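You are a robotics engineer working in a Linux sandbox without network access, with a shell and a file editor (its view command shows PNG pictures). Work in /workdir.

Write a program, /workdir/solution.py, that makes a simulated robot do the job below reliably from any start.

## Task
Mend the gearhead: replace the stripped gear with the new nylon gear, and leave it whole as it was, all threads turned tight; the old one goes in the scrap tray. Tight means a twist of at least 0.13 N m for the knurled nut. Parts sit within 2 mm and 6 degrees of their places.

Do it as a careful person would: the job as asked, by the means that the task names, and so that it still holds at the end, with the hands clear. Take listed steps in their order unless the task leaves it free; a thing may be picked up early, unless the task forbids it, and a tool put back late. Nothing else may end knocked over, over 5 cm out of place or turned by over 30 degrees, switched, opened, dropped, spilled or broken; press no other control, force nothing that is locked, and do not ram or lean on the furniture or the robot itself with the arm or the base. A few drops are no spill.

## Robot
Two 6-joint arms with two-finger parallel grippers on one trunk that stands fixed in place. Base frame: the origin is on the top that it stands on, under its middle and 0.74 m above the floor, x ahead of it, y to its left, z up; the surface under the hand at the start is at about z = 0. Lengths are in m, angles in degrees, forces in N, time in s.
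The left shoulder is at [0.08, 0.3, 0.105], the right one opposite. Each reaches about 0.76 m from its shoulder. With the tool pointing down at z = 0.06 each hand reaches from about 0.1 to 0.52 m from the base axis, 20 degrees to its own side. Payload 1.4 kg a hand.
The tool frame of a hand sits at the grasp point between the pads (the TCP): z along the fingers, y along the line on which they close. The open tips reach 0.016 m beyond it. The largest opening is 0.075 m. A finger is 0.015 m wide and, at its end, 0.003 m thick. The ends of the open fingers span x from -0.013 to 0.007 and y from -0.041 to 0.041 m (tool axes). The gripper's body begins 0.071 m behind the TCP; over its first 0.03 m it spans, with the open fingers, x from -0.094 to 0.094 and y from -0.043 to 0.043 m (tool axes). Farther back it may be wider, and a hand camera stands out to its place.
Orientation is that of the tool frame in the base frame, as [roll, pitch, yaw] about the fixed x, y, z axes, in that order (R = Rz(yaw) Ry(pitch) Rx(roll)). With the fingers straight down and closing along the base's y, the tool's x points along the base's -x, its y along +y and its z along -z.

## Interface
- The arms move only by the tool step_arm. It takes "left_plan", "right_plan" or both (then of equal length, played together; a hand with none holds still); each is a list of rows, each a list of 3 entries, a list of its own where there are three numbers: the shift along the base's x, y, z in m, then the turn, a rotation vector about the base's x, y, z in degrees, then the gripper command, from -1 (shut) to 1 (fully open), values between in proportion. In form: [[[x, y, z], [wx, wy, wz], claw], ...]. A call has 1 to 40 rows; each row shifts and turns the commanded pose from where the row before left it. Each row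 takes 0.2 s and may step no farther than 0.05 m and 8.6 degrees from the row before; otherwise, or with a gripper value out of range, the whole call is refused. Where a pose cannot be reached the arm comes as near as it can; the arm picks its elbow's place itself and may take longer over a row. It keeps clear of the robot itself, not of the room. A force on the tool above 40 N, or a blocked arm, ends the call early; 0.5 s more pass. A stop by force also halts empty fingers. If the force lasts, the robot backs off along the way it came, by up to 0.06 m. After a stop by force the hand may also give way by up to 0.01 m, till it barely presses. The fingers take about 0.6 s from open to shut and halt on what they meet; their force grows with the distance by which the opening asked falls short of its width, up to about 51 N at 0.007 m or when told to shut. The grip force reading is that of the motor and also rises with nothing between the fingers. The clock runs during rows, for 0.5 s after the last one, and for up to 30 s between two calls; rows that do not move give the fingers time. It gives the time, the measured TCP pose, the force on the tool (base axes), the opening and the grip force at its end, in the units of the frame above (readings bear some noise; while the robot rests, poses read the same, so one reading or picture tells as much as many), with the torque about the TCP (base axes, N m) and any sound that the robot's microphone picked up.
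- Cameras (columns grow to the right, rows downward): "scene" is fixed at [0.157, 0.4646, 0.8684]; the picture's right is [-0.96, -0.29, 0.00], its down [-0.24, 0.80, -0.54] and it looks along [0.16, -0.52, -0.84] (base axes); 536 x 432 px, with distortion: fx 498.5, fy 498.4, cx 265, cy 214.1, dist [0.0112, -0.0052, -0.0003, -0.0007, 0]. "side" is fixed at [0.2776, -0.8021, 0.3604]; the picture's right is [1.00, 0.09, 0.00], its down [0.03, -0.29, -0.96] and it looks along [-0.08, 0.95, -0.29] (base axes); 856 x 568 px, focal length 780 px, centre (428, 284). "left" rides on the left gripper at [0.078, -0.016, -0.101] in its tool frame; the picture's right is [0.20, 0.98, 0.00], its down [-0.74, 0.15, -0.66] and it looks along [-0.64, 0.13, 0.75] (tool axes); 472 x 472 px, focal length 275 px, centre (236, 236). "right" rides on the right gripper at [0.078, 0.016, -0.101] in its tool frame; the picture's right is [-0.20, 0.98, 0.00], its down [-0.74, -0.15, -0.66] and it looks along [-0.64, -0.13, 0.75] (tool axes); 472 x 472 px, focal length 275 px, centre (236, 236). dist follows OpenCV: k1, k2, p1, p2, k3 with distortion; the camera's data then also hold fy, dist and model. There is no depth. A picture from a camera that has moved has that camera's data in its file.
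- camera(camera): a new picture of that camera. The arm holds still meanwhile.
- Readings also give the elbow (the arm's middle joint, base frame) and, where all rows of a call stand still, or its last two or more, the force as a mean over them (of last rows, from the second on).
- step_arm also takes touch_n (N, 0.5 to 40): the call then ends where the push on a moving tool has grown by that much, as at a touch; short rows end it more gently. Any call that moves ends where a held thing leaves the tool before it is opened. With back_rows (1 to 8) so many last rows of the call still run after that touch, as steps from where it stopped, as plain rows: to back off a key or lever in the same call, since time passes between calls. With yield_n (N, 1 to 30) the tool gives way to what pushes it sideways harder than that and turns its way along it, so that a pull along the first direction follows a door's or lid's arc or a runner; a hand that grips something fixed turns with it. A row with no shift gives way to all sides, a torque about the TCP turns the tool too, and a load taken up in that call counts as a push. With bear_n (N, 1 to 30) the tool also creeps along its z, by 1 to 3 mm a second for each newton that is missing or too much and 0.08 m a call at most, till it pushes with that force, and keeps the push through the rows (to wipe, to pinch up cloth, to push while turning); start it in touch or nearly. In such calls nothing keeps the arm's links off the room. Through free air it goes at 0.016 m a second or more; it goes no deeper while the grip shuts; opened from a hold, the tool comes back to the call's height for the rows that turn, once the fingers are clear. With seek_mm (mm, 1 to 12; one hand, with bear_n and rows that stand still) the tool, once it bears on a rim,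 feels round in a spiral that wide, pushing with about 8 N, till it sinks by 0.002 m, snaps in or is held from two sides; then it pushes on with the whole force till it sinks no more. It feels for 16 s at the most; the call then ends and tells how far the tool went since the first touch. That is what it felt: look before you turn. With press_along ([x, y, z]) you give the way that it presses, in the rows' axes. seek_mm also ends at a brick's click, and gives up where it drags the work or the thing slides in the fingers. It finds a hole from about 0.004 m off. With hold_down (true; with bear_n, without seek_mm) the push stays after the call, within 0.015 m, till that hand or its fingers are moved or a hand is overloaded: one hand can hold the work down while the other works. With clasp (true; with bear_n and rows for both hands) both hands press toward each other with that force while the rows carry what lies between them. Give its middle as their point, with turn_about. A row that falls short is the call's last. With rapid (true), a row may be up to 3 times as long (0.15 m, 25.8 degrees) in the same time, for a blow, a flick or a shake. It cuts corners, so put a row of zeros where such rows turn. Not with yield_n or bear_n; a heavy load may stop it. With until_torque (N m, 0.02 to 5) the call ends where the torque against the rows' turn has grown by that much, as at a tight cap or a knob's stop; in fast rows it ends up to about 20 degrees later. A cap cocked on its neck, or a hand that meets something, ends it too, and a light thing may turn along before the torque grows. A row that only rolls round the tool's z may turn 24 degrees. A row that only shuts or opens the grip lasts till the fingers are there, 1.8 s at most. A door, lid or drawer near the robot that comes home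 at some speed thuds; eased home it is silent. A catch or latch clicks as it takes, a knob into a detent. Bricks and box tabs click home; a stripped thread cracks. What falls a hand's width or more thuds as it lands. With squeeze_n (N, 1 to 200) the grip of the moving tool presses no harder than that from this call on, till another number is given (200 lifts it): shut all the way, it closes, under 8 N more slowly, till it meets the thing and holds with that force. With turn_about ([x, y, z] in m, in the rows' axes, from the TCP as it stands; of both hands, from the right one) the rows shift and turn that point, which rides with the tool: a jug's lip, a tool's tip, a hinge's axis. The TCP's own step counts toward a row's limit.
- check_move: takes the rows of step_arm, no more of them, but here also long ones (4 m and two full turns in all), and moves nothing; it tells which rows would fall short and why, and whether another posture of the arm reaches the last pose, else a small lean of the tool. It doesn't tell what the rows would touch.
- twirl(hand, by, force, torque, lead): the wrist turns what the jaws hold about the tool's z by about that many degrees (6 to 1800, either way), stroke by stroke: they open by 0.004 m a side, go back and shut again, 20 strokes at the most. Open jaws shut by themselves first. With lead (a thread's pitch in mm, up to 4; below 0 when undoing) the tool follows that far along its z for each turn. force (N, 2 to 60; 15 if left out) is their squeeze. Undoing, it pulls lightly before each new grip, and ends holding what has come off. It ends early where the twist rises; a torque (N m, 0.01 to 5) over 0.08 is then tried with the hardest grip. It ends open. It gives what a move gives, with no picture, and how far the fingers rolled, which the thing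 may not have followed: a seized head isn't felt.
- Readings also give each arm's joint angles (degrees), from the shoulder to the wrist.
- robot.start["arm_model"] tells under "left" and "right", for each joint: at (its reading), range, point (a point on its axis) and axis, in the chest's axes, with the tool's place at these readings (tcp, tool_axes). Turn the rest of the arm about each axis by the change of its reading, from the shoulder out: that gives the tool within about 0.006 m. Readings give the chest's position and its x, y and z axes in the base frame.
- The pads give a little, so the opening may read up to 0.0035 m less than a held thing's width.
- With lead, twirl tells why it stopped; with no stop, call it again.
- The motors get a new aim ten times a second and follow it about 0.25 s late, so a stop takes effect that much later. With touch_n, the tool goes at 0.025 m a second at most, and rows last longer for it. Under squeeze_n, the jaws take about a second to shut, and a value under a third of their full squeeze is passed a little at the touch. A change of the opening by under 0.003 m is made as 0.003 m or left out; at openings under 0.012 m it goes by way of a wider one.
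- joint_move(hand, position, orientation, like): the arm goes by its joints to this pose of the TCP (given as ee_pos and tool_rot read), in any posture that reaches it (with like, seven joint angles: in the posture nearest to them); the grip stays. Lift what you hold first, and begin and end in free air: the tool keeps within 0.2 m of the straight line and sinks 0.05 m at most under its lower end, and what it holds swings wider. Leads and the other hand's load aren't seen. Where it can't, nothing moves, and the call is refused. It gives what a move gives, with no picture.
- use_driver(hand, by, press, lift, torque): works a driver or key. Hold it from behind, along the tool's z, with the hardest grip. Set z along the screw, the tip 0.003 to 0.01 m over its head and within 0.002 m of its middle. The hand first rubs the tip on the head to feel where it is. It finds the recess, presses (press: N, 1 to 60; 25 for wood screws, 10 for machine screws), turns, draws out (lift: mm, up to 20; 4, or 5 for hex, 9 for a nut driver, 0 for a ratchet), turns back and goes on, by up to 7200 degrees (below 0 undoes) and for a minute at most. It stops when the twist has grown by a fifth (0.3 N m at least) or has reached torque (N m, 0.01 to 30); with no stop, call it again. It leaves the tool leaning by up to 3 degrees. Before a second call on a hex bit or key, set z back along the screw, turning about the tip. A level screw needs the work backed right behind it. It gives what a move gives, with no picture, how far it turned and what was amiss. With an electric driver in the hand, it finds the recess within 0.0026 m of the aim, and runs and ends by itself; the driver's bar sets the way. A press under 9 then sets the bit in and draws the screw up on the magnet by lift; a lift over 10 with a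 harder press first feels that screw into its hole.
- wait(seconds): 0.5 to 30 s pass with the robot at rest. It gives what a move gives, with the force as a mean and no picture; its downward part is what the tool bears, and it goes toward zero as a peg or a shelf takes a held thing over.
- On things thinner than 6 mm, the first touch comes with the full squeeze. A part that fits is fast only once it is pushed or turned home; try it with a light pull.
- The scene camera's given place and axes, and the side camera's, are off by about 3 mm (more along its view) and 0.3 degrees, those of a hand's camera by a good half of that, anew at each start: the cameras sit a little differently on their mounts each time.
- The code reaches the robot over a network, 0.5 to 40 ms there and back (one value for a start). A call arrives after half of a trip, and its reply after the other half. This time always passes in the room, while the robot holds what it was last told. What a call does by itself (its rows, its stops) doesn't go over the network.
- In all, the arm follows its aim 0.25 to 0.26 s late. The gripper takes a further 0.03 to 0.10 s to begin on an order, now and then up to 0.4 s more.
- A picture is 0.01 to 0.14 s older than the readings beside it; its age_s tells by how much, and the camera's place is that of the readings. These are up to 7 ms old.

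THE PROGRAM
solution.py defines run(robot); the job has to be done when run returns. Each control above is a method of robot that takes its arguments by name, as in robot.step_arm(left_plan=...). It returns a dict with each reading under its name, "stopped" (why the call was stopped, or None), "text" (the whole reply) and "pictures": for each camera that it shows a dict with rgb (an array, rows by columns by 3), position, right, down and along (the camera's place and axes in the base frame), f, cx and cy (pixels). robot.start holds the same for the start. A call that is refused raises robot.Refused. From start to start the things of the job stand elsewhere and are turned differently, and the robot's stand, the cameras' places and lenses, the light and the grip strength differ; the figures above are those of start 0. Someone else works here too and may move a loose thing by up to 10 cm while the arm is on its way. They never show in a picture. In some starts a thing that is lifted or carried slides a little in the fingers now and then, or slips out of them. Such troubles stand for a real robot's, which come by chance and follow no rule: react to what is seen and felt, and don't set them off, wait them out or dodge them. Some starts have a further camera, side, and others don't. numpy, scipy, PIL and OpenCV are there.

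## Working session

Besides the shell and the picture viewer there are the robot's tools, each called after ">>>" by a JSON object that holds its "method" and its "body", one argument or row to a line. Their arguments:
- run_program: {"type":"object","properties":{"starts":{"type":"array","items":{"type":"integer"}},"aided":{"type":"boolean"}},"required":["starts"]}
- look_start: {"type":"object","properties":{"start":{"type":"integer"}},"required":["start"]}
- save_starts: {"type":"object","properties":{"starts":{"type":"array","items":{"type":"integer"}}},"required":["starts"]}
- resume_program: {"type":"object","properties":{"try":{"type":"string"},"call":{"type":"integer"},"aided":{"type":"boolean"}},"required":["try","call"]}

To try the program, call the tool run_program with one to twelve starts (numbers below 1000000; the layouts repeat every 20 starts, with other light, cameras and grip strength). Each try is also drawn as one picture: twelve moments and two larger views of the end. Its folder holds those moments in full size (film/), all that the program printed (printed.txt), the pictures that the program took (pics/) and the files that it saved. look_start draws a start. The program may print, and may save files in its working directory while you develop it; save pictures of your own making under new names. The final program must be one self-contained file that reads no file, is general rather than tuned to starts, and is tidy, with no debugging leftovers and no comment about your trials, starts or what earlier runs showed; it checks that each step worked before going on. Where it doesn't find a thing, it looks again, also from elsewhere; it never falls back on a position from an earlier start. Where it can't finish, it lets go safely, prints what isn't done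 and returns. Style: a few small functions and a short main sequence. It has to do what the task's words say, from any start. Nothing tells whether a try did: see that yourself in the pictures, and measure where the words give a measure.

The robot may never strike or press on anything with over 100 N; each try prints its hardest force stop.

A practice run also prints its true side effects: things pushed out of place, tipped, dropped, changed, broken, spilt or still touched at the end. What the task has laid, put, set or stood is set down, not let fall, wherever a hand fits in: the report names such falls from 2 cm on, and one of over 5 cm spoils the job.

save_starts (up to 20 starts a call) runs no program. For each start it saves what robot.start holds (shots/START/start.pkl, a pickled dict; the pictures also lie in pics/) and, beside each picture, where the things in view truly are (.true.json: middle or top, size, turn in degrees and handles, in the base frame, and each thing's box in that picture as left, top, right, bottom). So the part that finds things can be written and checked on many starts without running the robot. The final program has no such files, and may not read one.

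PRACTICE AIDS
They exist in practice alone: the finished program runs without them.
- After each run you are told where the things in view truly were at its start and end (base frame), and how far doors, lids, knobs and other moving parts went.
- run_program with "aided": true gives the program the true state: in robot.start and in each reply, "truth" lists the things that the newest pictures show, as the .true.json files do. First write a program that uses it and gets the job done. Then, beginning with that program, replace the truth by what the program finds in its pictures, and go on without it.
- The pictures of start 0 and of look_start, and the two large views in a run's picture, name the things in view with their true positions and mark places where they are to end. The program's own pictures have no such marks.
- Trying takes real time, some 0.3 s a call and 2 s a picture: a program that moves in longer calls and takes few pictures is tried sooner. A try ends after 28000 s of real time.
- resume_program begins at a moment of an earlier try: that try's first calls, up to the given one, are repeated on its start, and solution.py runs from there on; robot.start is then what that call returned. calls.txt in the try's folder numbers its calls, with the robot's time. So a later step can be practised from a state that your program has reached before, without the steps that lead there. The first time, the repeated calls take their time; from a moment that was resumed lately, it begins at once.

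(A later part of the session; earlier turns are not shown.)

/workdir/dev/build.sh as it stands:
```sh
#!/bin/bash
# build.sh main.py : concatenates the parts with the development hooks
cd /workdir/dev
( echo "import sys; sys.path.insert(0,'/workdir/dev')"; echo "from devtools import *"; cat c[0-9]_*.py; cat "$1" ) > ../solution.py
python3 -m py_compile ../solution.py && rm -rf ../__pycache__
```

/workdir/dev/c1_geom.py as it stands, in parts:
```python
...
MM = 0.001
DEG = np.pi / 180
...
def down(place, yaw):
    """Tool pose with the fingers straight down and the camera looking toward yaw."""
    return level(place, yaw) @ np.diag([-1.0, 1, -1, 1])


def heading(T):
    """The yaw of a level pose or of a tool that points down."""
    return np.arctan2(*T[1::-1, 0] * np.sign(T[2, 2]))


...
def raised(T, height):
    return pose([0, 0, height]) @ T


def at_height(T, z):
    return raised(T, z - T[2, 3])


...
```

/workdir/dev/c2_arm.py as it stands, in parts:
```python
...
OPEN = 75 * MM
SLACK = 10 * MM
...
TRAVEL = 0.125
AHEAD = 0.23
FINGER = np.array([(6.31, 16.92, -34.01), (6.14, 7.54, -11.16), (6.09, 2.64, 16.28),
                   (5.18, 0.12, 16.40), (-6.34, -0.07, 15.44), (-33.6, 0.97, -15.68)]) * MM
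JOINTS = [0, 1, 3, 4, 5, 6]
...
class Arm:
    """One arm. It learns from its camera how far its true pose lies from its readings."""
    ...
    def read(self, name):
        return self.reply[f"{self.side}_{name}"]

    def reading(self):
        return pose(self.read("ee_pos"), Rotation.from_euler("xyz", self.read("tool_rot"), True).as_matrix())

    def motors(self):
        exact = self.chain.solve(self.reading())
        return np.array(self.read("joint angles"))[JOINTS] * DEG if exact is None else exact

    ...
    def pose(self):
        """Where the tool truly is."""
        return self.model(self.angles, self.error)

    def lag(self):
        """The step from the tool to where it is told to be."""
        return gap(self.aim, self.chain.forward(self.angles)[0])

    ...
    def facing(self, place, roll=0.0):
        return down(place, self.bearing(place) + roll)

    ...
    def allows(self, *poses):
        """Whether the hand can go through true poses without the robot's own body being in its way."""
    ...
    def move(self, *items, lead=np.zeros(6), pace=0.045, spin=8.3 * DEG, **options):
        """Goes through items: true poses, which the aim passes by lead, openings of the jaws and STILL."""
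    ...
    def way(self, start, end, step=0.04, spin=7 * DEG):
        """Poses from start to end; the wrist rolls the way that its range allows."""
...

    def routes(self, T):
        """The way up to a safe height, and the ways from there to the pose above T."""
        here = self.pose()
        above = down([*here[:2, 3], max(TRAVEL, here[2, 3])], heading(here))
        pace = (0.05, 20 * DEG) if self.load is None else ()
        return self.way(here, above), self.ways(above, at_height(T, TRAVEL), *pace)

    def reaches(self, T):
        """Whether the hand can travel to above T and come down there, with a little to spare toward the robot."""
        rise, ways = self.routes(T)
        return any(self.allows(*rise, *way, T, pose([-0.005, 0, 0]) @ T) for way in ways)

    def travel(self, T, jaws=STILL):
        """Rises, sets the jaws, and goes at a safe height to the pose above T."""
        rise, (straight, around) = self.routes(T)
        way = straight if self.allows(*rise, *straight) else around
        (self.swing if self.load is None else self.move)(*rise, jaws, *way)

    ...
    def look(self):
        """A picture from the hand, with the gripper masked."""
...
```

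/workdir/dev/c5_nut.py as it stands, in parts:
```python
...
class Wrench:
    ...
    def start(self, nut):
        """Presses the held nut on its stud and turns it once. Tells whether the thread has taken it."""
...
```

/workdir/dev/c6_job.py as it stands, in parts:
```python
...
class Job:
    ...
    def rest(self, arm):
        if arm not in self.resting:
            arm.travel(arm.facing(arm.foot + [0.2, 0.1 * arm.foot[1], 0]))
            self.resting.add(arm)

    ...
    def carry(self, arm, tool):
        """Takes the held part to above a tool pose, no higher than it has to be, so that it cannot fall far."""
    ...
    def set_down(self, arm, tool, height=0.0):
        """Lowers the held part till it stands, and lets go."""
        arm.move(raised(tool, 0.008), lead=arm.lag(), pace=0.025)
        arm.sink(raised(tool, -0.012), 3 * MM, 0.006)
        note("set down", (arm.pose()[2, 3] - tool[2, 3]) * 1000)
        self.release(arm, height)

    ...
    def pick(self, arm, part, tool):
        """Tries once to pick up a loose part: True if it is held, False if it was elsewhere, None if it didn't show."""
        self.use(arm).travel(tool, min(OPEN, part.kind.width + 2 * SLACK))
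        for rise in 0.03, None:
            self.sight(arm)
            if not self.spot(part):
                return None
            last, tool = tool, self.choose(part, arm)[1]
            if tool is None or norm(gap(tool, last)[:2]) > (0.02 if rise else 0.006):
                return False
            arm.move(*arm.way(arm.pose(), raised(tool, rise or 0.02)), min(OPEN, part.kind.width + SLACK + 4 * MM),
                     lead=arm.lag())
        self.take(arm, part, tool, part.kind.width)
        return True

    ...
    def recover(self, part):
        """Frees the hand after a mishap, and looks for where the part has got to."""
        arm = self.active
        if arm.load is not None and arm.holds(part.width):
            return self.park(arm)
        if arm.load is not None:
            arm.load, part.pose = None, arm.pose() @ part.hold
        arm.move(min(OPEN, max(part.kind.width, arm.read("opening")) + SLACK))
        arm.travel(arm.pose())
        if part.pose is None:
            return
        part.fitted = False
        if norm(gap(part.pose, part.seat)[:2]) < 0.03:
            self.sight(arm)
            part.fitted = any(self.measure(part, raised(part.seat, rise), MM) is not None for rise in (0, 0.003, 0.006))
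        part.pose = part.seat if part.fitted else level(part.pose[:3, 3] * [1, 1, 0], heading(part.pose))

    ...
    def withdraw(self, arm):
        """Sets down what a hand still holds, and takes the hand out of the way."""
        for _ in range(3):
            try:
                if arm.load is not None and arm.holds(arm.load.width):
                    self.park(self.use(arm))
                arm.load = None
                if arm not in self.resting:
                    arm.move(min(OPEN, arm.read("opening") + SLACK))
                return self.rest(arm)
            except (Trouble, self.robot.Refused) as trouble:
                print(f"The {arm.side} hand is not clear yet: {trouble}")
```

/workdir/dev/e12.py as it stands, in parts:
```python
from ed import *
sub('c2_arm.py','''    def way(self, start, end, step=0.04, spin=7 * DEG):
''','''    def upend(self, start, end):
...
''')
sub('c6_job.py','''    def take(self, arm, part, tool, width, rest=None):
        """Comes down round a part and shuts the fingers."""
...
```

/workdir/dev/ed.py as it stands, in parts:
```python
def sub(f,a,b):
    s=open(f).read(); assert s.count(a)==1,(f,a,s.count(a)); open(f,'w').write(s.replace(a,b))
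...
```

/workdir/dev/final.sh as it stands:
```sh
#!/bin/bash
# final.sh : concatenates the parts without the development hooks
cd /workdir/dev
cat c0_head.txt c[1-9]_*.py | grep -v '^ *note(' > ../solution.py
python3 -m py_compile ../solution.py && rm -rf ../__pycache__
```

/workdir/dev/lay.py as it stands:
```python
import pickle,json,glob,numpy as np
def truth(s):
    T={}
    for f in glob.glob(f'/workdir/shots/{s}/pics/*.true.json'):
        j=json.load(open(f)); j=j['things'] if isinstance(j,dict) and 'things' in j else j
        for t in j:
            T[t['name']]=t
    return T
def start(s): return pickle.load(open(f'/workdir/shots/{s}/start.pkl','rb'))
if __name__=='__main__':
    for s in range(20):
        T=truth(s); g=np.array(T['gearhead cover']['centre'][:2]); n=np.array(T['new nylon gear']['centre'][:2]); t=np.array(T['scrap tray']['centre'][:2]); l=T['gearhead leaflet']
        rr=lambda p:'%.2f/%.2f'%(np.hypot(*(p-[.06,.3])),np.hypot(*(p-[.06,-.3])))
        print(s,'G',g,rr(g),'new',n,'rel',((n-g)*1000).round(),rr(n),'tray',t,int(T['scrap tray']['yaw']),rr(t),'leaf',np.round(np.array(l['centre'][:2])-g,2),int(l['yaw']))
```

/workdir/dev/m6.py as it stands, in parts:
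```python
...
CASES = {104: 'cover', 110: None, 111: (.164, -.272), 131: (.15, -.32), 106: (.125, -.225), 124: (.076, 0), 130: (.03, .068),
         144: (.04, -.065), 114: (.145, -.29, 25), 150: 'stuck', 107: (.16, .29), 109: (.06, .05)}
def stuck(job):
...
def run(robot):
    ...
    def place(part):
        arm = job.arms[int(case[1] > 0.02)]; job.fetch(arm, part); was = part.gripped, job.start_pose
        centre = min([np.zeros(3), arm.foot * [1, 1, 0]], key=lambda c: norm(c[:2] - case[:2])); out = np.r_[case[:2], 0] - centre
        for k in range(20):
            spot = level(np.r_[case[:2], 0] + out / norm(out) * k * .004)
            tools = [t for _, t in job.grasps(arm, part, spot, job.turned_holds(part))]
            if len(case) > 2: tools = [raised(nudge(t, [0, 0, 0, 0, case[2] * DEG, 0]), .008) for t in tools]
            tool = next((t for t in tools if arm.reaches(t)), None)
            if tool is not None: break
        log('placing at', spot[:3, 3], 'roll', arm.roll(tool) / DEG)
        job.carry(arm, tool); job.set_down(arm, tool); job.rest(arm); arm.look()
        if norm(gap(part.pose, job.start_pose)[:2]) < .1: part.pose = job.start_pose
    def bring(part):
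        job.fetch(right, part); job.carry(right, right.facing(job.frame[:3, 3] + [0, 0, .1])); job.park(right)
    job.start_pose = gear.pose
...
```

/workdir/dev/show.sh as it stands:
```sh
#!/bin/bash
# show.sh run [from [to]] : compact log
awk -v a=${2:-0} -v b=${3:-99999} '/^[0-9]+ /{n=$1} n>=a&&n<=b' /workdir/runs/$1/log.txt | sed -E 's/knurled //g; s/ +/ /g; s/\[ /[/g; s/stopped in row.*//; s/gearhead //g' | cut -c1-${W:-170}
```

```bash
cd /workdir/dev; cat ed.py; python3 - <<'EOF'
from ed import sub
sub('c2_arm.py', '''    def routes(self, T):
        """The way up to a safe height, and the ways from there to the pose above T."""
        here = self.pose()
        above = down([*here[:2, 3], max(TRAVEL, here[2, 3])], heading(here))
        pace = (0.05, 20 * DEG) if self.load is None else ()
        return self.way(here, above), self.ways(above, at_height(T, TRAVEL), *pace)
''', '''    def way_up(self, aside=(0, 0)):
        here = self.pose()
        return self.way(here, down([*here[:2, 3] + aside, max(TRAVEL, here[2, 3])], heading(here)))

    def back_off(self):
        """Rises to a safe height, at a slant if the robot's own body is in the way."""
        ways = [self.way_up(aside) for aside in SLANTS]
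        self.move(*next((way for way in ways if self.allows(*way)), ways[0]))

    def routes(self, T):
        """The way up to a safe height, and the ways from there to the pose above T."""
        rise, pace = self.way_up(), (0.05, 20 * DEG) if self.load is None else ()
        return rise, self.ways(rise[-1], at_height(T, TRAVEL), *pace)
''')
sub('c2_arm.py', '''        return any(self.allows(*rise, *way, T, pose([-0.005, 0, 0]) @ T) for way in ways)
''', '''        descent = self.way(at_height(T, TRAVEL), T)
        return any(self.allows(*rise, *way, *descent, pose([-0.005, 0, 0]) @ T) for way in ways)
''')
sub('c2_arm.py', '''AHEAD = 0.23
''', '''AHEAD = 0.23
SLANTS = [(0, 0), (0.03, 0), (0.03, 0.03), (0.03, -0.03), (0.1, 0), (0, 0.1), (0, -0.1)]
''')
sub('c6_job.py', '''        arm.move(min(OPEN, max(part.kind.width, arm.read("opening")) + SLACK))
        arm.travel(arm.pose())
''', '''        arm.move(min(OPEN, max(part.kind.width, arm.read("opening")) + SLACK))
        arm.back_off()
''')
sub('c6_job.py', '''                    arm.move(min(OPEN, arm.read("opening") + SLACK))
                return self.rest(arm)
''', '''                    arm.move(min(OPEN, arm.read("opening") + SLACK))
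                    arm.back_off()
                return self.rest(arm)
''')
EOF
cd /workdir; bash dev/build.sh m6.py; python3 dev/unused.py; cat dev/fake.py | head -70
```

```text
def sub(f,a,b):
    s=open(f).read(); assert s.count(a)==1,(f,a,s.count(a)); open(f,'w').write(s.replace(a,b))
def cut(f,a,b,new):
    s=open(f).read(); i=s.index(a); j=s.index(b,i) if b else len(s); open(f,'w').write(s[:i]+new+s[j:])
attrs never read {}
def unused run
def unused run
stuck {'j'}
run {'was'}
place {'was'}
longest line 143 5
longest defs [(29, 'run'), (27, 'locate'), (26, 'search'), (25, 'gearhead_shape'), (23, 'scrap'), (22, 'set_up'), (20, 'fetch'), (20, 'check_hold')]
"""kinematic stand-in: checks row limits and reach for all layouts"""
import sys,os,copy,time; sys.path.insert(0,'/workdir/dev')
import numpy as np,cv2,lay,devtools,off
from scipy.spatial.transform import Rotation as Ro
os.makedirs('/tmp/off',exist_ok=True); os.chdir('/tmp/off')
src=open('/workdir/solution.py').read(); ims=[]
for s in map(int,sys.argv[1:]) if sys.argv[1:] else range(20):
    ns={}; exec(compile(src,'/workdir/solution.py','exec'),ns); st=lay.start(s); J={}
    ns['Spy']=lambda r,*a:r; ns['note']=lambda *a:None
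    oi=ns['Job'].__init__
    def ini(self,r): oi(self,r); J['job']=self
    ns['Job'].__init__=ini
    def loc(self,*a): self.fixes+=1; return True
    ns['Arm'].locate=loc; ns['Arm'].find_mount=lambda s:True
    def sight(self,arm):
        arm.fixes+=1; self.taken=np.zeros_like(self.bench.bare); R.pics+=1; self.view=ns['View'](st['pictures']['scene'])
        return True
    ns['Job'].sight=sight; ns['Job'].check_hold=lambda *a:None; ns['Job'].measure=lambda s,p,n,r:n
    def hunt(self,p):
        n={'new gear':'new nylon gear'}.get(p.name,p.name); T=lay.truth(s); print('HUNT',n,end=' '); yield ns['level']([*T[n]['centre'][:2],0],np.radians(T[n]['yaw']))
    ns['Job'].hunt=hunt; ns['Job'].spot=lambda s,p:True; ns['Arm'].holds=lambda s,k:True
    ns['checkpoint']=lambda *a:None; ns['log']=lambda *a:None
    osv=ns['Job'].survey
    def sv(self):
        osv(self); T=lay.truth(s)
        for p,n in((self.tray,'scrap tray'),(self.new_gear,'new nylon gear')):
            if p.pose is None: p.pose=ns['level']([*T[n]['centre'][:2],0],np.radians(T[n]['yaw']))
    ns['Job'].survey=sv
    def pull(self):
        f=sys._getframe(1); return f.f_code.co_name=='undo' and f.f_locals['self'].turned>2060*np.pi/180
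    ns['Arm'].pull=pull
    ot=ns['Wrench'].turn
    def tn(self,r): ot(self,r); return max(0,self.turned-2060*np.pi/180)*.065
    ns['Wrench'].turn=tn
    osd=ns['Job'].set_down; leans=[]
    def sd(self,arm,tool,h=0.):
        leans.append('%s:%s%.0f'%(arm.load.name[:3],arm.side[0],arm.lean(tool)*57.3)); osd(self,arm,tool,h)
    ns['Job'].set_down=sd
    ol=ns['Job'].line_up
    def lu(self,arm,seat):
        leans.append('>%s:%s%.0f'%(arm.load.name[:3],arm.side[0],arm.lean(ns['raised'](seat,arm.load.kind.entry+.003)@np.linalg.inv(arm.load.hold))*57.3)); ol(self,arm,seat)
    ns['Job'].line_up=lu
    class R:
        start=st; cur=dict(st); t=0; pics=0; lean=0; track=[]
        class Refused(Exception): pass
        def camera(s,camera): return st
        def check_move(s,**kw):
            assert 1<=len(list(kw.values())[0])<=40
            return {}
        def step_arm(s,rapid=False,**kw):
            for side in('left','right'):
                pl=kw.get(side+'_plan')
                if pl is None: continue
                assert 1<=len(pl)<=40
                p=np.array(R.cur[side+'_ee_pos']); M=Ro.from_euler('xyz',R.cur[side+'_tool_rot'],True)
                for d,w,g in pl:
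                    k=3 if rapid else 1
                    assert np.linalg.norm(d)<=.05*k and np.linalg.norm(w)<=8.6*k and -1<=g<=1
                    p=p+d; M=Ro.from_rotvec(w,degrees=True)*M; R.t+=.2; R.track.append(p)
                    R.lean=max(R.lean,np.degrees(np.arccos(min(1,-M.as_matrix()[2,2]))))
                R.t+=.5; R.cur=dict(R.cur); R.cur[side+'_ee_pos']=p.tolist(); R.cur[side+'_tool_rot']=M.as_euler('xyz',True).tolist()
                R.cur['stopped']=None; o=(g+1)*.0375
                if o<.005:
                    f=sys._getframe(1); o=.0175
                    while f:
                        if 'cover' in f.f_code.co_name: o=.057
                        f=f.f_back
                R.cur[side+'_opening']=o
            return R.cur
    t=time.time(); print(s,end=' '); ns['run'](R()); job=J['job']
```

```bash
cd /workdir; ls shots | tr '\n' ' '; cd dev; python3 - <<'EOF'
from ed import sub
sub('m6.py', "tool = next((t for t in tools if arm.reaches(t)), None)", "tool = next((t for t in tools if any(arm.allows(*arm.routes(t)[0], *w, t, pose([-.005, 0, 0]) @ t) for w in arm.routes(t)[1])), None)")
sub('m6.py', "109: (.06, .05)}", "109: (.069, .058), 129: (.069, -.058), 149: (.075, .02)}")
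sub('m6.py', "job.carry(arm, tool); job.set_down(arm, tool); job.rest(arm); arm.look()", """job.carry(arm, tool)
        try: job.set_down(arm, tool)
        except Mishap as m: log('MISHAP', m); job.recover(part)
        job.rest(arm); arm.look()""")
EOF
cd ..; bash dev/build.sh m6.py
```

```text
0 1 10 100 101 102 103 104 105 106 107 108 109 11 110 111 112 113 114 115 116 117 118 119 12 120 121 122 123 124 125 126 127 128 129 13 130 131 132 133 134 135 136 137 138 139 14 140 141 142 143 144 145 146 147 148 149 15 150 151 152 153 154 155 156 157 158 159 16 160 161 162 163 164 165 166 167 17 18 19 2 3 4 5 6 7 8 9 
```

>>> {"method": "run_program", "body": {
  "starts": [109,129,149,150,131],
  "aided": true
}}

```text
start 109: the program ran to its end; ended at 112 s after 132 calls; force stops 0; side effects: none; picture: runs/042_start109/film.png
truly, at the start (base frame, m): gearhead cover middle [0.32, -0.08, 0.041], turned -90.0 degrees; new nylon gear middle [0.194, -0.077, 0.008], turned 61.0 degrees; output gear middle [0.32, -0.11, 0.051], turned -90.0 degrees; knurled nut middle [0.3, -0.021, 0.06], turned -90.0 degrees; knurled nut middle [0.34, -0.021, 0.06], turned -90.0 degrees; knurled nut middle [0.3, -0.139, 0.06], turned -90.0 degrees; knurled nut middle [0.339, -0.139, 0.06], turned -90.0 degrees; scrap top [0.272, 0.265, 0.004], turned -94.0 degrees; parts tray middle [0.39, -0.41, 0.01], turned -90.0 degrees; scrap tray middle [0.272, 0.265, 0.018], turned -94.0 degrees; gearhead leaflet middle [0.569, -0.093, 0.133], turned -101.0 degrees; taped stock carton middle [0.695, -0.53, 0.055], turned -94.0 degrees
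truly, at the end (base frame, m): gearhead cover middle [0.32, -0.08, 0.041], turned -90.0 degrees; new nylon gear middle [0.277, -0.236, 0.008], turned 150.0 degrees; output gear middle [0.32, -0.11, 0.051], turned -90.0 degrees; knurled nut middle [0.3, -0.021, 0.06], turned -90.0 degrees; knurled nut middle [0.34, -0.021, 0.06], turned -90.0 degrees; knurled nut middle [0.3, -0.139, 0.06], turned -90.0 degrees; knurled nut middle [0.339, -0.139, 0.06], turned -90.0 degrees; scrap top [0.272, 0.265, 0.004], turned -94.0 degrees; scrap tray middle [0.272, 0.265, 0.018], turned -94.0 degrees; parts tray middle [0.39, -0.41, 0.01], turned -90.0 degrees; gearhead leaflet middle [0.569, -0.093, 0.133], turned -101.0 degrees
The left hand was stopped on its way; trying again
The right hand was stopped on its way; trying again
DONE (0.069, 0.058)

start 129: the program ran to its end; ended at 108 s after 187 calls; force stops 0; side effects: none; picture: runs/042_start129/film.png
truly, at the start (base frame, m): gearhead cover middle [0.32, -0.08, 0.041], turned -90.0 degrees; new nylon gear middle [0.194, -0.077, 0.008], turned 61.0 degrees; output gear middle [0.32, -0.11, 0.051], turned -90.0 degrees; knurled nut middle [0.3, -0.021, 0.06], turned -90.0 degrees; knurled nut middle [0.34, -0.021, 0.06], turned -90.0 degrees; knurled nut middle [0.3, -0.139, 0.06], turned -90.0 degrees; knurled nut middle [0.339, -0.139, 0.06], turned -90.0 degrees; scrap top [0.272, 0.265, 0.004], turned -94.0 degrees; parts tray middle [0.39, -0.41, 0.01], turned -90.0 degrees; scrap tray middle [0.272, 0.265, 0.018], turned -94.0 degrees; gearhead leaflet middle [0.569, -0.093, 0.133], turned -101.0 degrees; taped stock carton middle [0.695, -0.53, 0.055], turned -94.0 degrees
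truly, at the end (base frame, m): gearhead cover middle [0.32, -0.08, 0.041], turned -90.0 degrees; new nylon gear middle [0.27, -0.233, 0.008], turned -90.0 degrees; knurled nut middle [0.3, -0.021, 0.06], turned -90.0 degrees; knurled nut middle [0.34, -0.021, 0.06], turned -90.0 degrees; scrap top [0.272, 0.265, 0.004], turned -94.0 degrees; scrap tray middle [0.272, 0.265, 0.018], turned -94.0 degrees; parts tray middle [0.39, -0.41, 0.01], turned -90.0 degrees; gearhead leaflet middle [0.569, -0.093, 0.133], turned -101.0 degrees
DONE (0.069, -0.058)

start 149: the program ran to its end; ended at 94 s after 111 calls; force stops 0; side effects: none; picture: runs/042_start149/film.png
truly, at the start (base frame, m): gearhead cover middle [0.32, -0.08, 0.041], turned -90.0 degrees; new nylon gear middle [0.194, -0.077, 0.008], turned 61.0 degrees; output gear middle [0.32, -0.11, 0.051], turned -90.0 degrees; knurled nut middle [0.3, -0.021, 0.06], turned -90.0 degrees; knurled nut middle [0.34, -0.021, 0.06], turned -90.0 degrees; knurled nut middle [0.3, -0.139, 0.06], turned -90.0 degrees; knurled nut middle [0.339, -0.139, 0.06], turned -90.0 degrees; scrap top [0.272, 0.265, 0.004], turned -94.0 degrees; parts tray middle [0.39, -0.41, 0.01], turned -90.0 degrees; scrap tray middle [0.272, 0.265, 0.018], turned -94.0 degrees; gearhead leaflet middle [0.569, -0.093, 0.133], turned -101.0 degrees; taped stock carton middle [0.695, -0.53, 0.055], turned -94.0 degrees
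truly, at the end (base frame, m): gearhead cover middle [0.32, -0.08, 0.041], turned -90.0 degrees; new nylon gear middle [0.225, -0.148, 0.008], turned 106.0 degrees; output gear middle [0.32, -0.11, 0.051], turned -90.0 degrees; knurled nut middle [0.3, -0.021, 0.06], turned -90.0 degrees; knurled nut middle [0.34, -0.021, 0.06], turned -90.0 degrees; knurled nut middle [0.3, -0.139, 0.06], turned -90.0 degrees; knurled nut middle [0.339, -0.139, 0.06], turned -90.0 degrees; scrap top [0.272, 0.265, 0.004], turned -94.0 degrees; scrap tray middle [0.272, 0.265, 0.018], turned -94.0 degrees; parts tray middle [0.39, -0.41, 0.01], turned -90.0 degrees; gearhead leaflet middle [0.569, -0.093, 0.133], turned -101.0 degrees
DONE (0.075, 0.02)

start 150: the program ran to its end; ended at 56 s after 56 calls; force stops 0; side effects: none; picture: runs/042_start150/film.png
truly, at the start (base frame, m): gearhead cover middle [0.27, 0.02, 0.041], turned -90.0 degrees; new nylon gear middle [0.106, -0.013, 0.008], turned -119.0 degrees; output gear middle [0.27, -0.01, 0.051], turned -90.0 degrees; knurled nut middle [0.25, 0.079, 0.06], turned -90.0 degrees; knurled nut middle [0.29, 0.079, 0.06], turned -90.0 degrees; knurled nut middle [0.25, -0.039, 0.06], turned -90.0 degrees; knurled nut middle [0.289, -0.039, 0.06], turned -90.0 degrees; scrap top [0.248, 0.26, 0.004], turned -101.0 degrees; parts tray middle [0.34, -0.31, 0.01], turned -90.0 degrees; scrap tray middle [0.248, 0.26, 0.018], turned -101.0 degrees; gearhead leaflet middle [0.531, 0.13, 0.133], turned -86.0 degrees; taped stock carton middle [0.645, -0.43, 0.055], turned -94.0 degrees
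truly, at the end (base frame, m): gearhead cover middle [0.27, 0.02, 0.041], turned -90.0 degrees; new nylon gear middle [0.106, -0.013, 0.008], turned -119.0 degrees; output gear middle [0.27, -0.01, 0.051], turned -90.0 degrees; knurled nut middle [0.25, 0.079, 0.06], turned -90.0 degrees; knurled nut middle [0.29, 0.079, 0.06], turned -90.0 degrees; knurled nut middle [0.25, -0.039, 0.06], turned -90.0 degrees; knurled nut middle [0.289, -0.039, 0.06], turned -90.0 degrees; scrap top [0.248, 0.26, 0.004], turned -101.0 degrees; scrap tray middle [0.248, 0.26, 0.018], turned -101.0 degrees; parts tray middle [0.34, -0.31, 0.01], turned -90.0 degrees; gearhead leaflet middle [0.531, 0.13, 0.133], turned -86.0 degrees; taped stock carton middle [0.645, -0.43, 0.055], turned -94.0 degrees
DONE stuck

start 131: the program ran to its end; ended at 88 s after 131 calls; force stops 0; side effects: none; picture: runs/042_start131/film.png
truly, at the start (base frame, m): gearhead cover middle [0.22, -0.13, 0.041], turned -90.0 degrees; new nylon gear middle [0.237, -0.266, 0.008], turned 138.0 degrees; output gear middle [0.22, -0.16, 0.051], turned -90.0 degrees; knurled nut middle [0.2, -0.071, 0.06], turned -90.0 degrees; knurled nut middle [0.24, -0.071, 0.06], turned -90.0 degrees; knurled nut middle [0.2, -0.189, 0.06], turned -90.0 degrees; knurled nut middle [0.239, -0.189, 0.06], turned -90.0 degrees; scrap top [0.278, 0.099, 0.004], turned -105.0 degrees; gearhead leaflet middle [0.532, -0.149, 0.133], turned -100.0 degrees; parts tray middle [0.29, -0.46, 0.01], turned -90.0 degrees; scrap tray middle [0.278, 0.099, 0.018], turned -105.0 degrees; taped stock carton middle [0.595, -0.58, 0.055], turned -94.0 degrees
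truly, at the end (base frame, m): gearhead cover middle [0.22, -0.13, 0.041], turned -90.0 degrees; new nylon gear middle [0.28, -0.283, 0.008], turned 135.0 degrees; output gear middle [0.22, -0.16, 0.051], turned -90.0 degrees; knurled nut middle [0.2, -0.071, 0.06], turned -90.0 degrees; knurled nut middle [0.24, -0.071, 0.06], turned -90.0 degrees; knurled nut middle [0.2, -0.189, 0.06], turned -90.0 degrees; knurled nut middle [0.239, -0.189, 0.06], turned -90.0 degrees; parts tray middle [0.29, -0.46, 0.01], turned -90.0 degrees; scrap tray middle [0.278, 0.099, 0.018], turned -105.0 degrees; gearhead leaflet middle [0.532, -0.149, 0.133], turned -100.0 degrees; taped stock carton middle [0.595, -0.58, 0.055], turned -94.0 degrees
DONE (0.15, -0.32)
```

```bash
cd /workdir; W=210 bash dev/show.sh 042_start109 25 400 | grep -v '# at\|# locate\|camera' | grep -n -B6 -A10 MISHAP | cut -c1-220
```

```text
23- # carry [55.38 55.38 55.38 55.37 55.37 55.36 55.35 55.34 55.33 55.32 55.31 55.29]
24-48 check l 12 row 11, 12 (row 11: the arm would meet the robot's body; short by 0.011 m and 4.0 degrees; another pos
25- # carry [55.38 55.39 55.39 55.39 55.39 55.39 68. 68. 68. 68. 68. 60. 60. 60. 60. 55.39 55.39 55.39 55.39 55.37 55.36 55.34 55.33 55.32 55.3 ]
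26-49 check l 25 row 25 (row 25: the arm would meet the robot's body; short by 0.016 m and 4.0 degrees; another posture
27-50 step l n26 d[-123.6 134.2 32.8] w[-0.6 4.6 72.8] g0.0 -> t49/87 [81. 43.2 57. ] F [0.0, -1.5, 0.5] Mz 0.05 o18.9 gf52 left hand out of reach, approached as far as the arm can: row 26 (row 26: the arm would m
28- truth: new nylon gear [89, 57, 36] t0 y139
29: # MISHAP the left hand was stopped on its way
30- # carry [55.34 55.34 55.33 55.33 55.32 55.32 55.31 55.31 55.3 55.3 55.29]
31-52 step l n11 d[169.1 14. -1. ] w[0.4 -4.6 -64.1] g0.0 -> t52/92 [250. 56.9 56.9] F [-1.1, 0.9, -0.3] Mz 0.06 o18.9 gf52 
32- truth: new nylon gear [253, 67, 40] t1 y74
33- # hold share 0.96 n 141 [-0. -0. -0. 0.3 -4.4 1.5] [0.353 -0.067 22.262] [0.523 -0.082]
34- # spot [252. 72. 0.] 0 91
35-54 step l n2 d[0.3 0.2 -25.8] w[0.8 0.5 0.4] g0.0 -> t53/95 [250.2 57. 32.6] F [0.2, -1.0, 0.2] Mz 0.04 o18.9 gf52 
36- truth: new nylon gear [253, 68, 16] t1 y75
37-55 step l n1 d[0.3 -0.7 -3. ] w[-0.2 -0.3 0.2] g0.0 -> t54/96 [250.6 56.7 29.6] F [1.8, -1.5, 0.3] Mz -0.05 o18.9 gf52 
38- truth: new nylon gear [253, 68, 13] t1 y75
39-56 step l n1 d[0.2 -0.4 -3. ] w[-0.1 -0.2 0. ] g0.0 -> t54/98 [250.2 56.6 27.1] F [-0.2, 0.9, 0.3] Mz 0.0 o18.9 gf52 
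--
84-92 step r n11 d[-188. 394.6 5.8] w[0.4 -1.1 98.4] g39.5 -> t83/150 [70.7 61.4 128. ] F [-0.5, -5.1, -2.3] Mz 0.02 o40.0 gf0 
85- # search new gear 0.02 0.9995002
86- # new gear share 0.98 n 196 [-0. -0.2 0.1 0.1 0.1 9.6] [63.788 57.383 0.091] 45.443857923575116
87-94 check r 7 row 5, 6, 7 (row 5: the arm would meet the robot's body; short by 0.02 m and 0.0 degrees; no clear po
88-95 check r 15 row 13, 14, 15 (row 13: the arm would meet the robot's body; short by 0.019 m and 0.0 degrees; no cle
89-97 step r n10 d[-5.8 2.4 -72.9] w[0.8 1.3 -59. ] g33.5 -> t85/156 [66.3 63.4 85.3] F [0.1, 1.7, -0.3] Mz 0.01 o40.0 gf0 right hand out of reach, approached as far as the arm can: row 6 (row 6: the arm would mee
90: # MISHAP the right hand was stopped on its way
91-98 step r n1 d[0. 0. 0.] w[0. 0. 0.] g50.0 -> t86/157 [66. 64. 86.2] F [0.18, 1.01, -0.1] Mz 0.0 o49.9 gf0 
92-100 step r n2 d[-0.5 -0.7 41.8] w[0.4 -0.1 -0.1] g50.0 -> t87/159 [67.1 64.2 126.9] F [-0.4, -2.9, -1.1] Mz 0.02 o49.9 gf0 
93-103 step r n5 d[-0.2 -0. -0.1] w[1.1 1.3 -56.6] g39.5 -> t89/162 [65. 63.7 127. ] F [-0.2, 2.3, 0.6] Mz 0.04 o40.0 gf0 
94- # search new gear 0.02 0.9995002
95- # new gear share 0.99 n 198 [-0.3 0.3 0.1 0. -0.3 -6.5] [70.109 60.863 0.117] 73.07169288254406
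96-106 step r n3 d[3. 2.6 -72.5] w[0.1 0.6 -2.1] g33.5 -> t91/166 [70.1 66. 59.4] F [-0.2, -0.5, -0.3] Mz 0.0 o34.1 gf0 
97- # search new gear 0.02 0.9995002
98- # new gear share 0.98 n 197 [-0.1 0.3 0.2 -0.2 -0.5 8.7] [68.664 60.076 0.206] 45.57226845417289
99-109 step r n2 d[-2.3 -0.5 -14.8] w[-0.4 0.4 2.2] g33.5 -> t93/170 [68.4 65.1 42.3] F [0.1, 0.5, 0.2] Mz 0.0 o34.1 gf0 
100-110 step r n2 d[-1.3 0.5 -13.8] w[0.3 -0. 0.3] g33.5 -> t94/171 [67.4 66.2 28.8] F [0.3, 3.3, -0.7] Mz 0.03 o34.1 gf0 
```

```bash
cd /workdir; sed -n 285,300p runs/041_start109/calls.txt | cut -c1-160; wc -l runs/041_start109/calls.txt; cd dev; python3 - <<'EOF'
from ed import sub
sub('c6_job.py', '''            arm.move(*arm.way(arm.pose(), raised(tool, rise or 0.02)), min(OPEN, part.kind.width + SLACK + 4 * MM),
                     lead=arm.lag())
''', '''            way = arm.way(arm.pose(), at_height(tool, arm.pose()[2, 3]))
            arm.move(*way, raised(tool, rise or 0.02), min(OPEN, part.kind.width + SLACK + 4 * MM), lead=arm.lag())
''')
EOF
cat > m7.py <<'EOF'


def run(robot):
    import lay
    spy = Spy(robot); now = robot.start; spy.start = lay.start(109)
    arm = Arm(spy, 'left'); arm.reply = now; arm.aim = arm.reading(); arm.angles = arm.motors(); arm.jaws = 0.039
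    print('at', arm.pose()[:3, 3], [arm.allows(*arm.way_up(s)) for s in SLANTS])
    arm.move(0.039); arm.back_off(); print('at', arm.pose()[:3, 3])
    arm.travel(arm.facing(arm.foot + [0.2, 0.03, 0])); print('at', arm.pose()[:3, 3])
EOF
cd ..; bash dev/build.sh m7.py
```

```text
285 82.9 s step_arm
286 83.6 s step_arm
287 84.3 s step_arm
288 85.1 s step_arm
289 85.8 s step_arm
290 86.5 s step_arm
291 87.2 s step_arm
292 88.0 s step_arm
293 88.7 s step_arm
294 89.8 s step_arm
295 90.8 s step_arm
296 90.8 s check_move
297 91.5 s step_arm
298 92.5 s step_arm
299 92.5 s check_move
300 93.2 s step_arm
315 runs/041_start109/calls.txt
```

>>> {"method": "resume_program", "body": {
  "try": "041_start109",
  "call": 295,
  "aided": true
}}

```text
start 109: the program ran to its end; ended at 95 s after 14 calls; force stops 0; side effects: none; picture: runs/043_start109/film.png
truly, at the start (base frame, m): gearhead cover middle [0.32, -0.08, 0.041], turned -90.0 degrees; new nylon gear middle [0.194, -0.077, 0.008], turned 61.0 degrees; output gear middle [0.32, -0.11, 0.051], turned -90.0 degrees; knurled nut middle [0.3, -0.021, 0.06], turned -90.0 degrees; knurled nut middle [0.34, -0.021, 0.06], turned -90.0 degrees; knurled nut middle [0.3, -0.139, 0.06], turned -90.0 degrees; knurled nut middle [0.339, -0.139, 0.06], turned -90.0 degrees; scrap top [0.272, 0.265, 0.004], turned -94.0 degrees; parts tray middle [0.39, -0.41, 0.01], turned -90.0 degrees; scrap tray middle [0.272, 0.265, 0.018], turned -94.0 degrees; gearhead leaflet middle [0.569, -0.093, 0.133], turned -101.0 degrees; taped stock carton middle [0.695, -0.53, 0.055], turned -94.0 degrees
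truly, at the end (base frame, m): gearhead cover middle [0.32, -0.08, 0.041], turned -90.0 degrees; new nylon gear middle [0.072, 0.057, 0.008], turned 134.0 degrees; output gear middle [0.32, -0.11, 0.051], turned -90.0 degrees; knurled nut middle [0.3, -0.021, 0.06], turned -90.0 degrees; knurled nut middle [0.34, -0.021, 0.06], turned -90.0 degrees; knurled nut middle [0.3, -0.139, 0.06], turned -90.0 degrees; knurled nut middle [0.339, -0.139, 0.06], turned -90.0 degrees; scrap top [0.272, 0.265, 0.004], turned -94.0 degrees; scrap tray middle [0.272, 0.265, 0.018], turned -94.0 degrees; parts tray middle [0.39, -0.41, 0.01], turned -90.0 degrees; gearhead leaflet middle [0.569, -0.093, 0.133], turned -101.0 degrees
at [0.062 0.042 0.03 ] [False, False, True, False, False, True, False]
at [0.091 0.072 0.123]
at [0.258 0.329 0.125]
```

```bash
cd /workdir; bash dev/final.sh; python3 dev/unused.py; awk 'length>120' solution.py | wc -l; grep -n 'note(\|truth\|devtools\|open(' solution.py; wc -l solution.py; python3 -m pyflakes solution.py 2>/dev/null; timeout 200 python3 dev/fake.py 4 11 15 2>&1 | tail -8; mkdir -p dev/old/v11; cp dev/c[0-9]_* dev/old/v11/; cp solution.py dev/old/v11/solution_final.py
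```

```text
attrs never read {}
def unused run
longest line 120 0
longest defs [(26, 'search'), (26, 'locate'), (25, 'gearhead_shape'), (23, 'scrap'), (21, 'set_up'), (20, 'fetch'), (20, '__init__'), (18, 'tighten')]
0
1765 solution.py
4 sim 755 pics 65 lean 1 cpu 11.5 nut:r0 nut:r0 nut:l0 nut:l0 cov:r0 out:r0 str:r0 str:l0 >new:r0 >out:r0 >cov:r0 >nut:r0 >nut:r0 >nut:l0 >nut:l0
11 sim 764 pics 65 lean 5 cpu 14.3 nut:r0 nut:r0 nut:r0 nut:r0 cov:r0 out:r0 str:r0 str:l0 >new:r0 >out:r0 >cov:r0 >nut:r4 >nut:r0 >nut:r0 >nut:r0
15 sim 755 pics 64 lean 11 cpu 13.4 nut:r0 nut:r0 nut:l0 nut:l0 cov:r0 out:r0 str:r0 str:l0 >new:r0 >out:r0 >cov:r0 >nut:r0 >nut:r0 >nut:l0 >nut:l0
```

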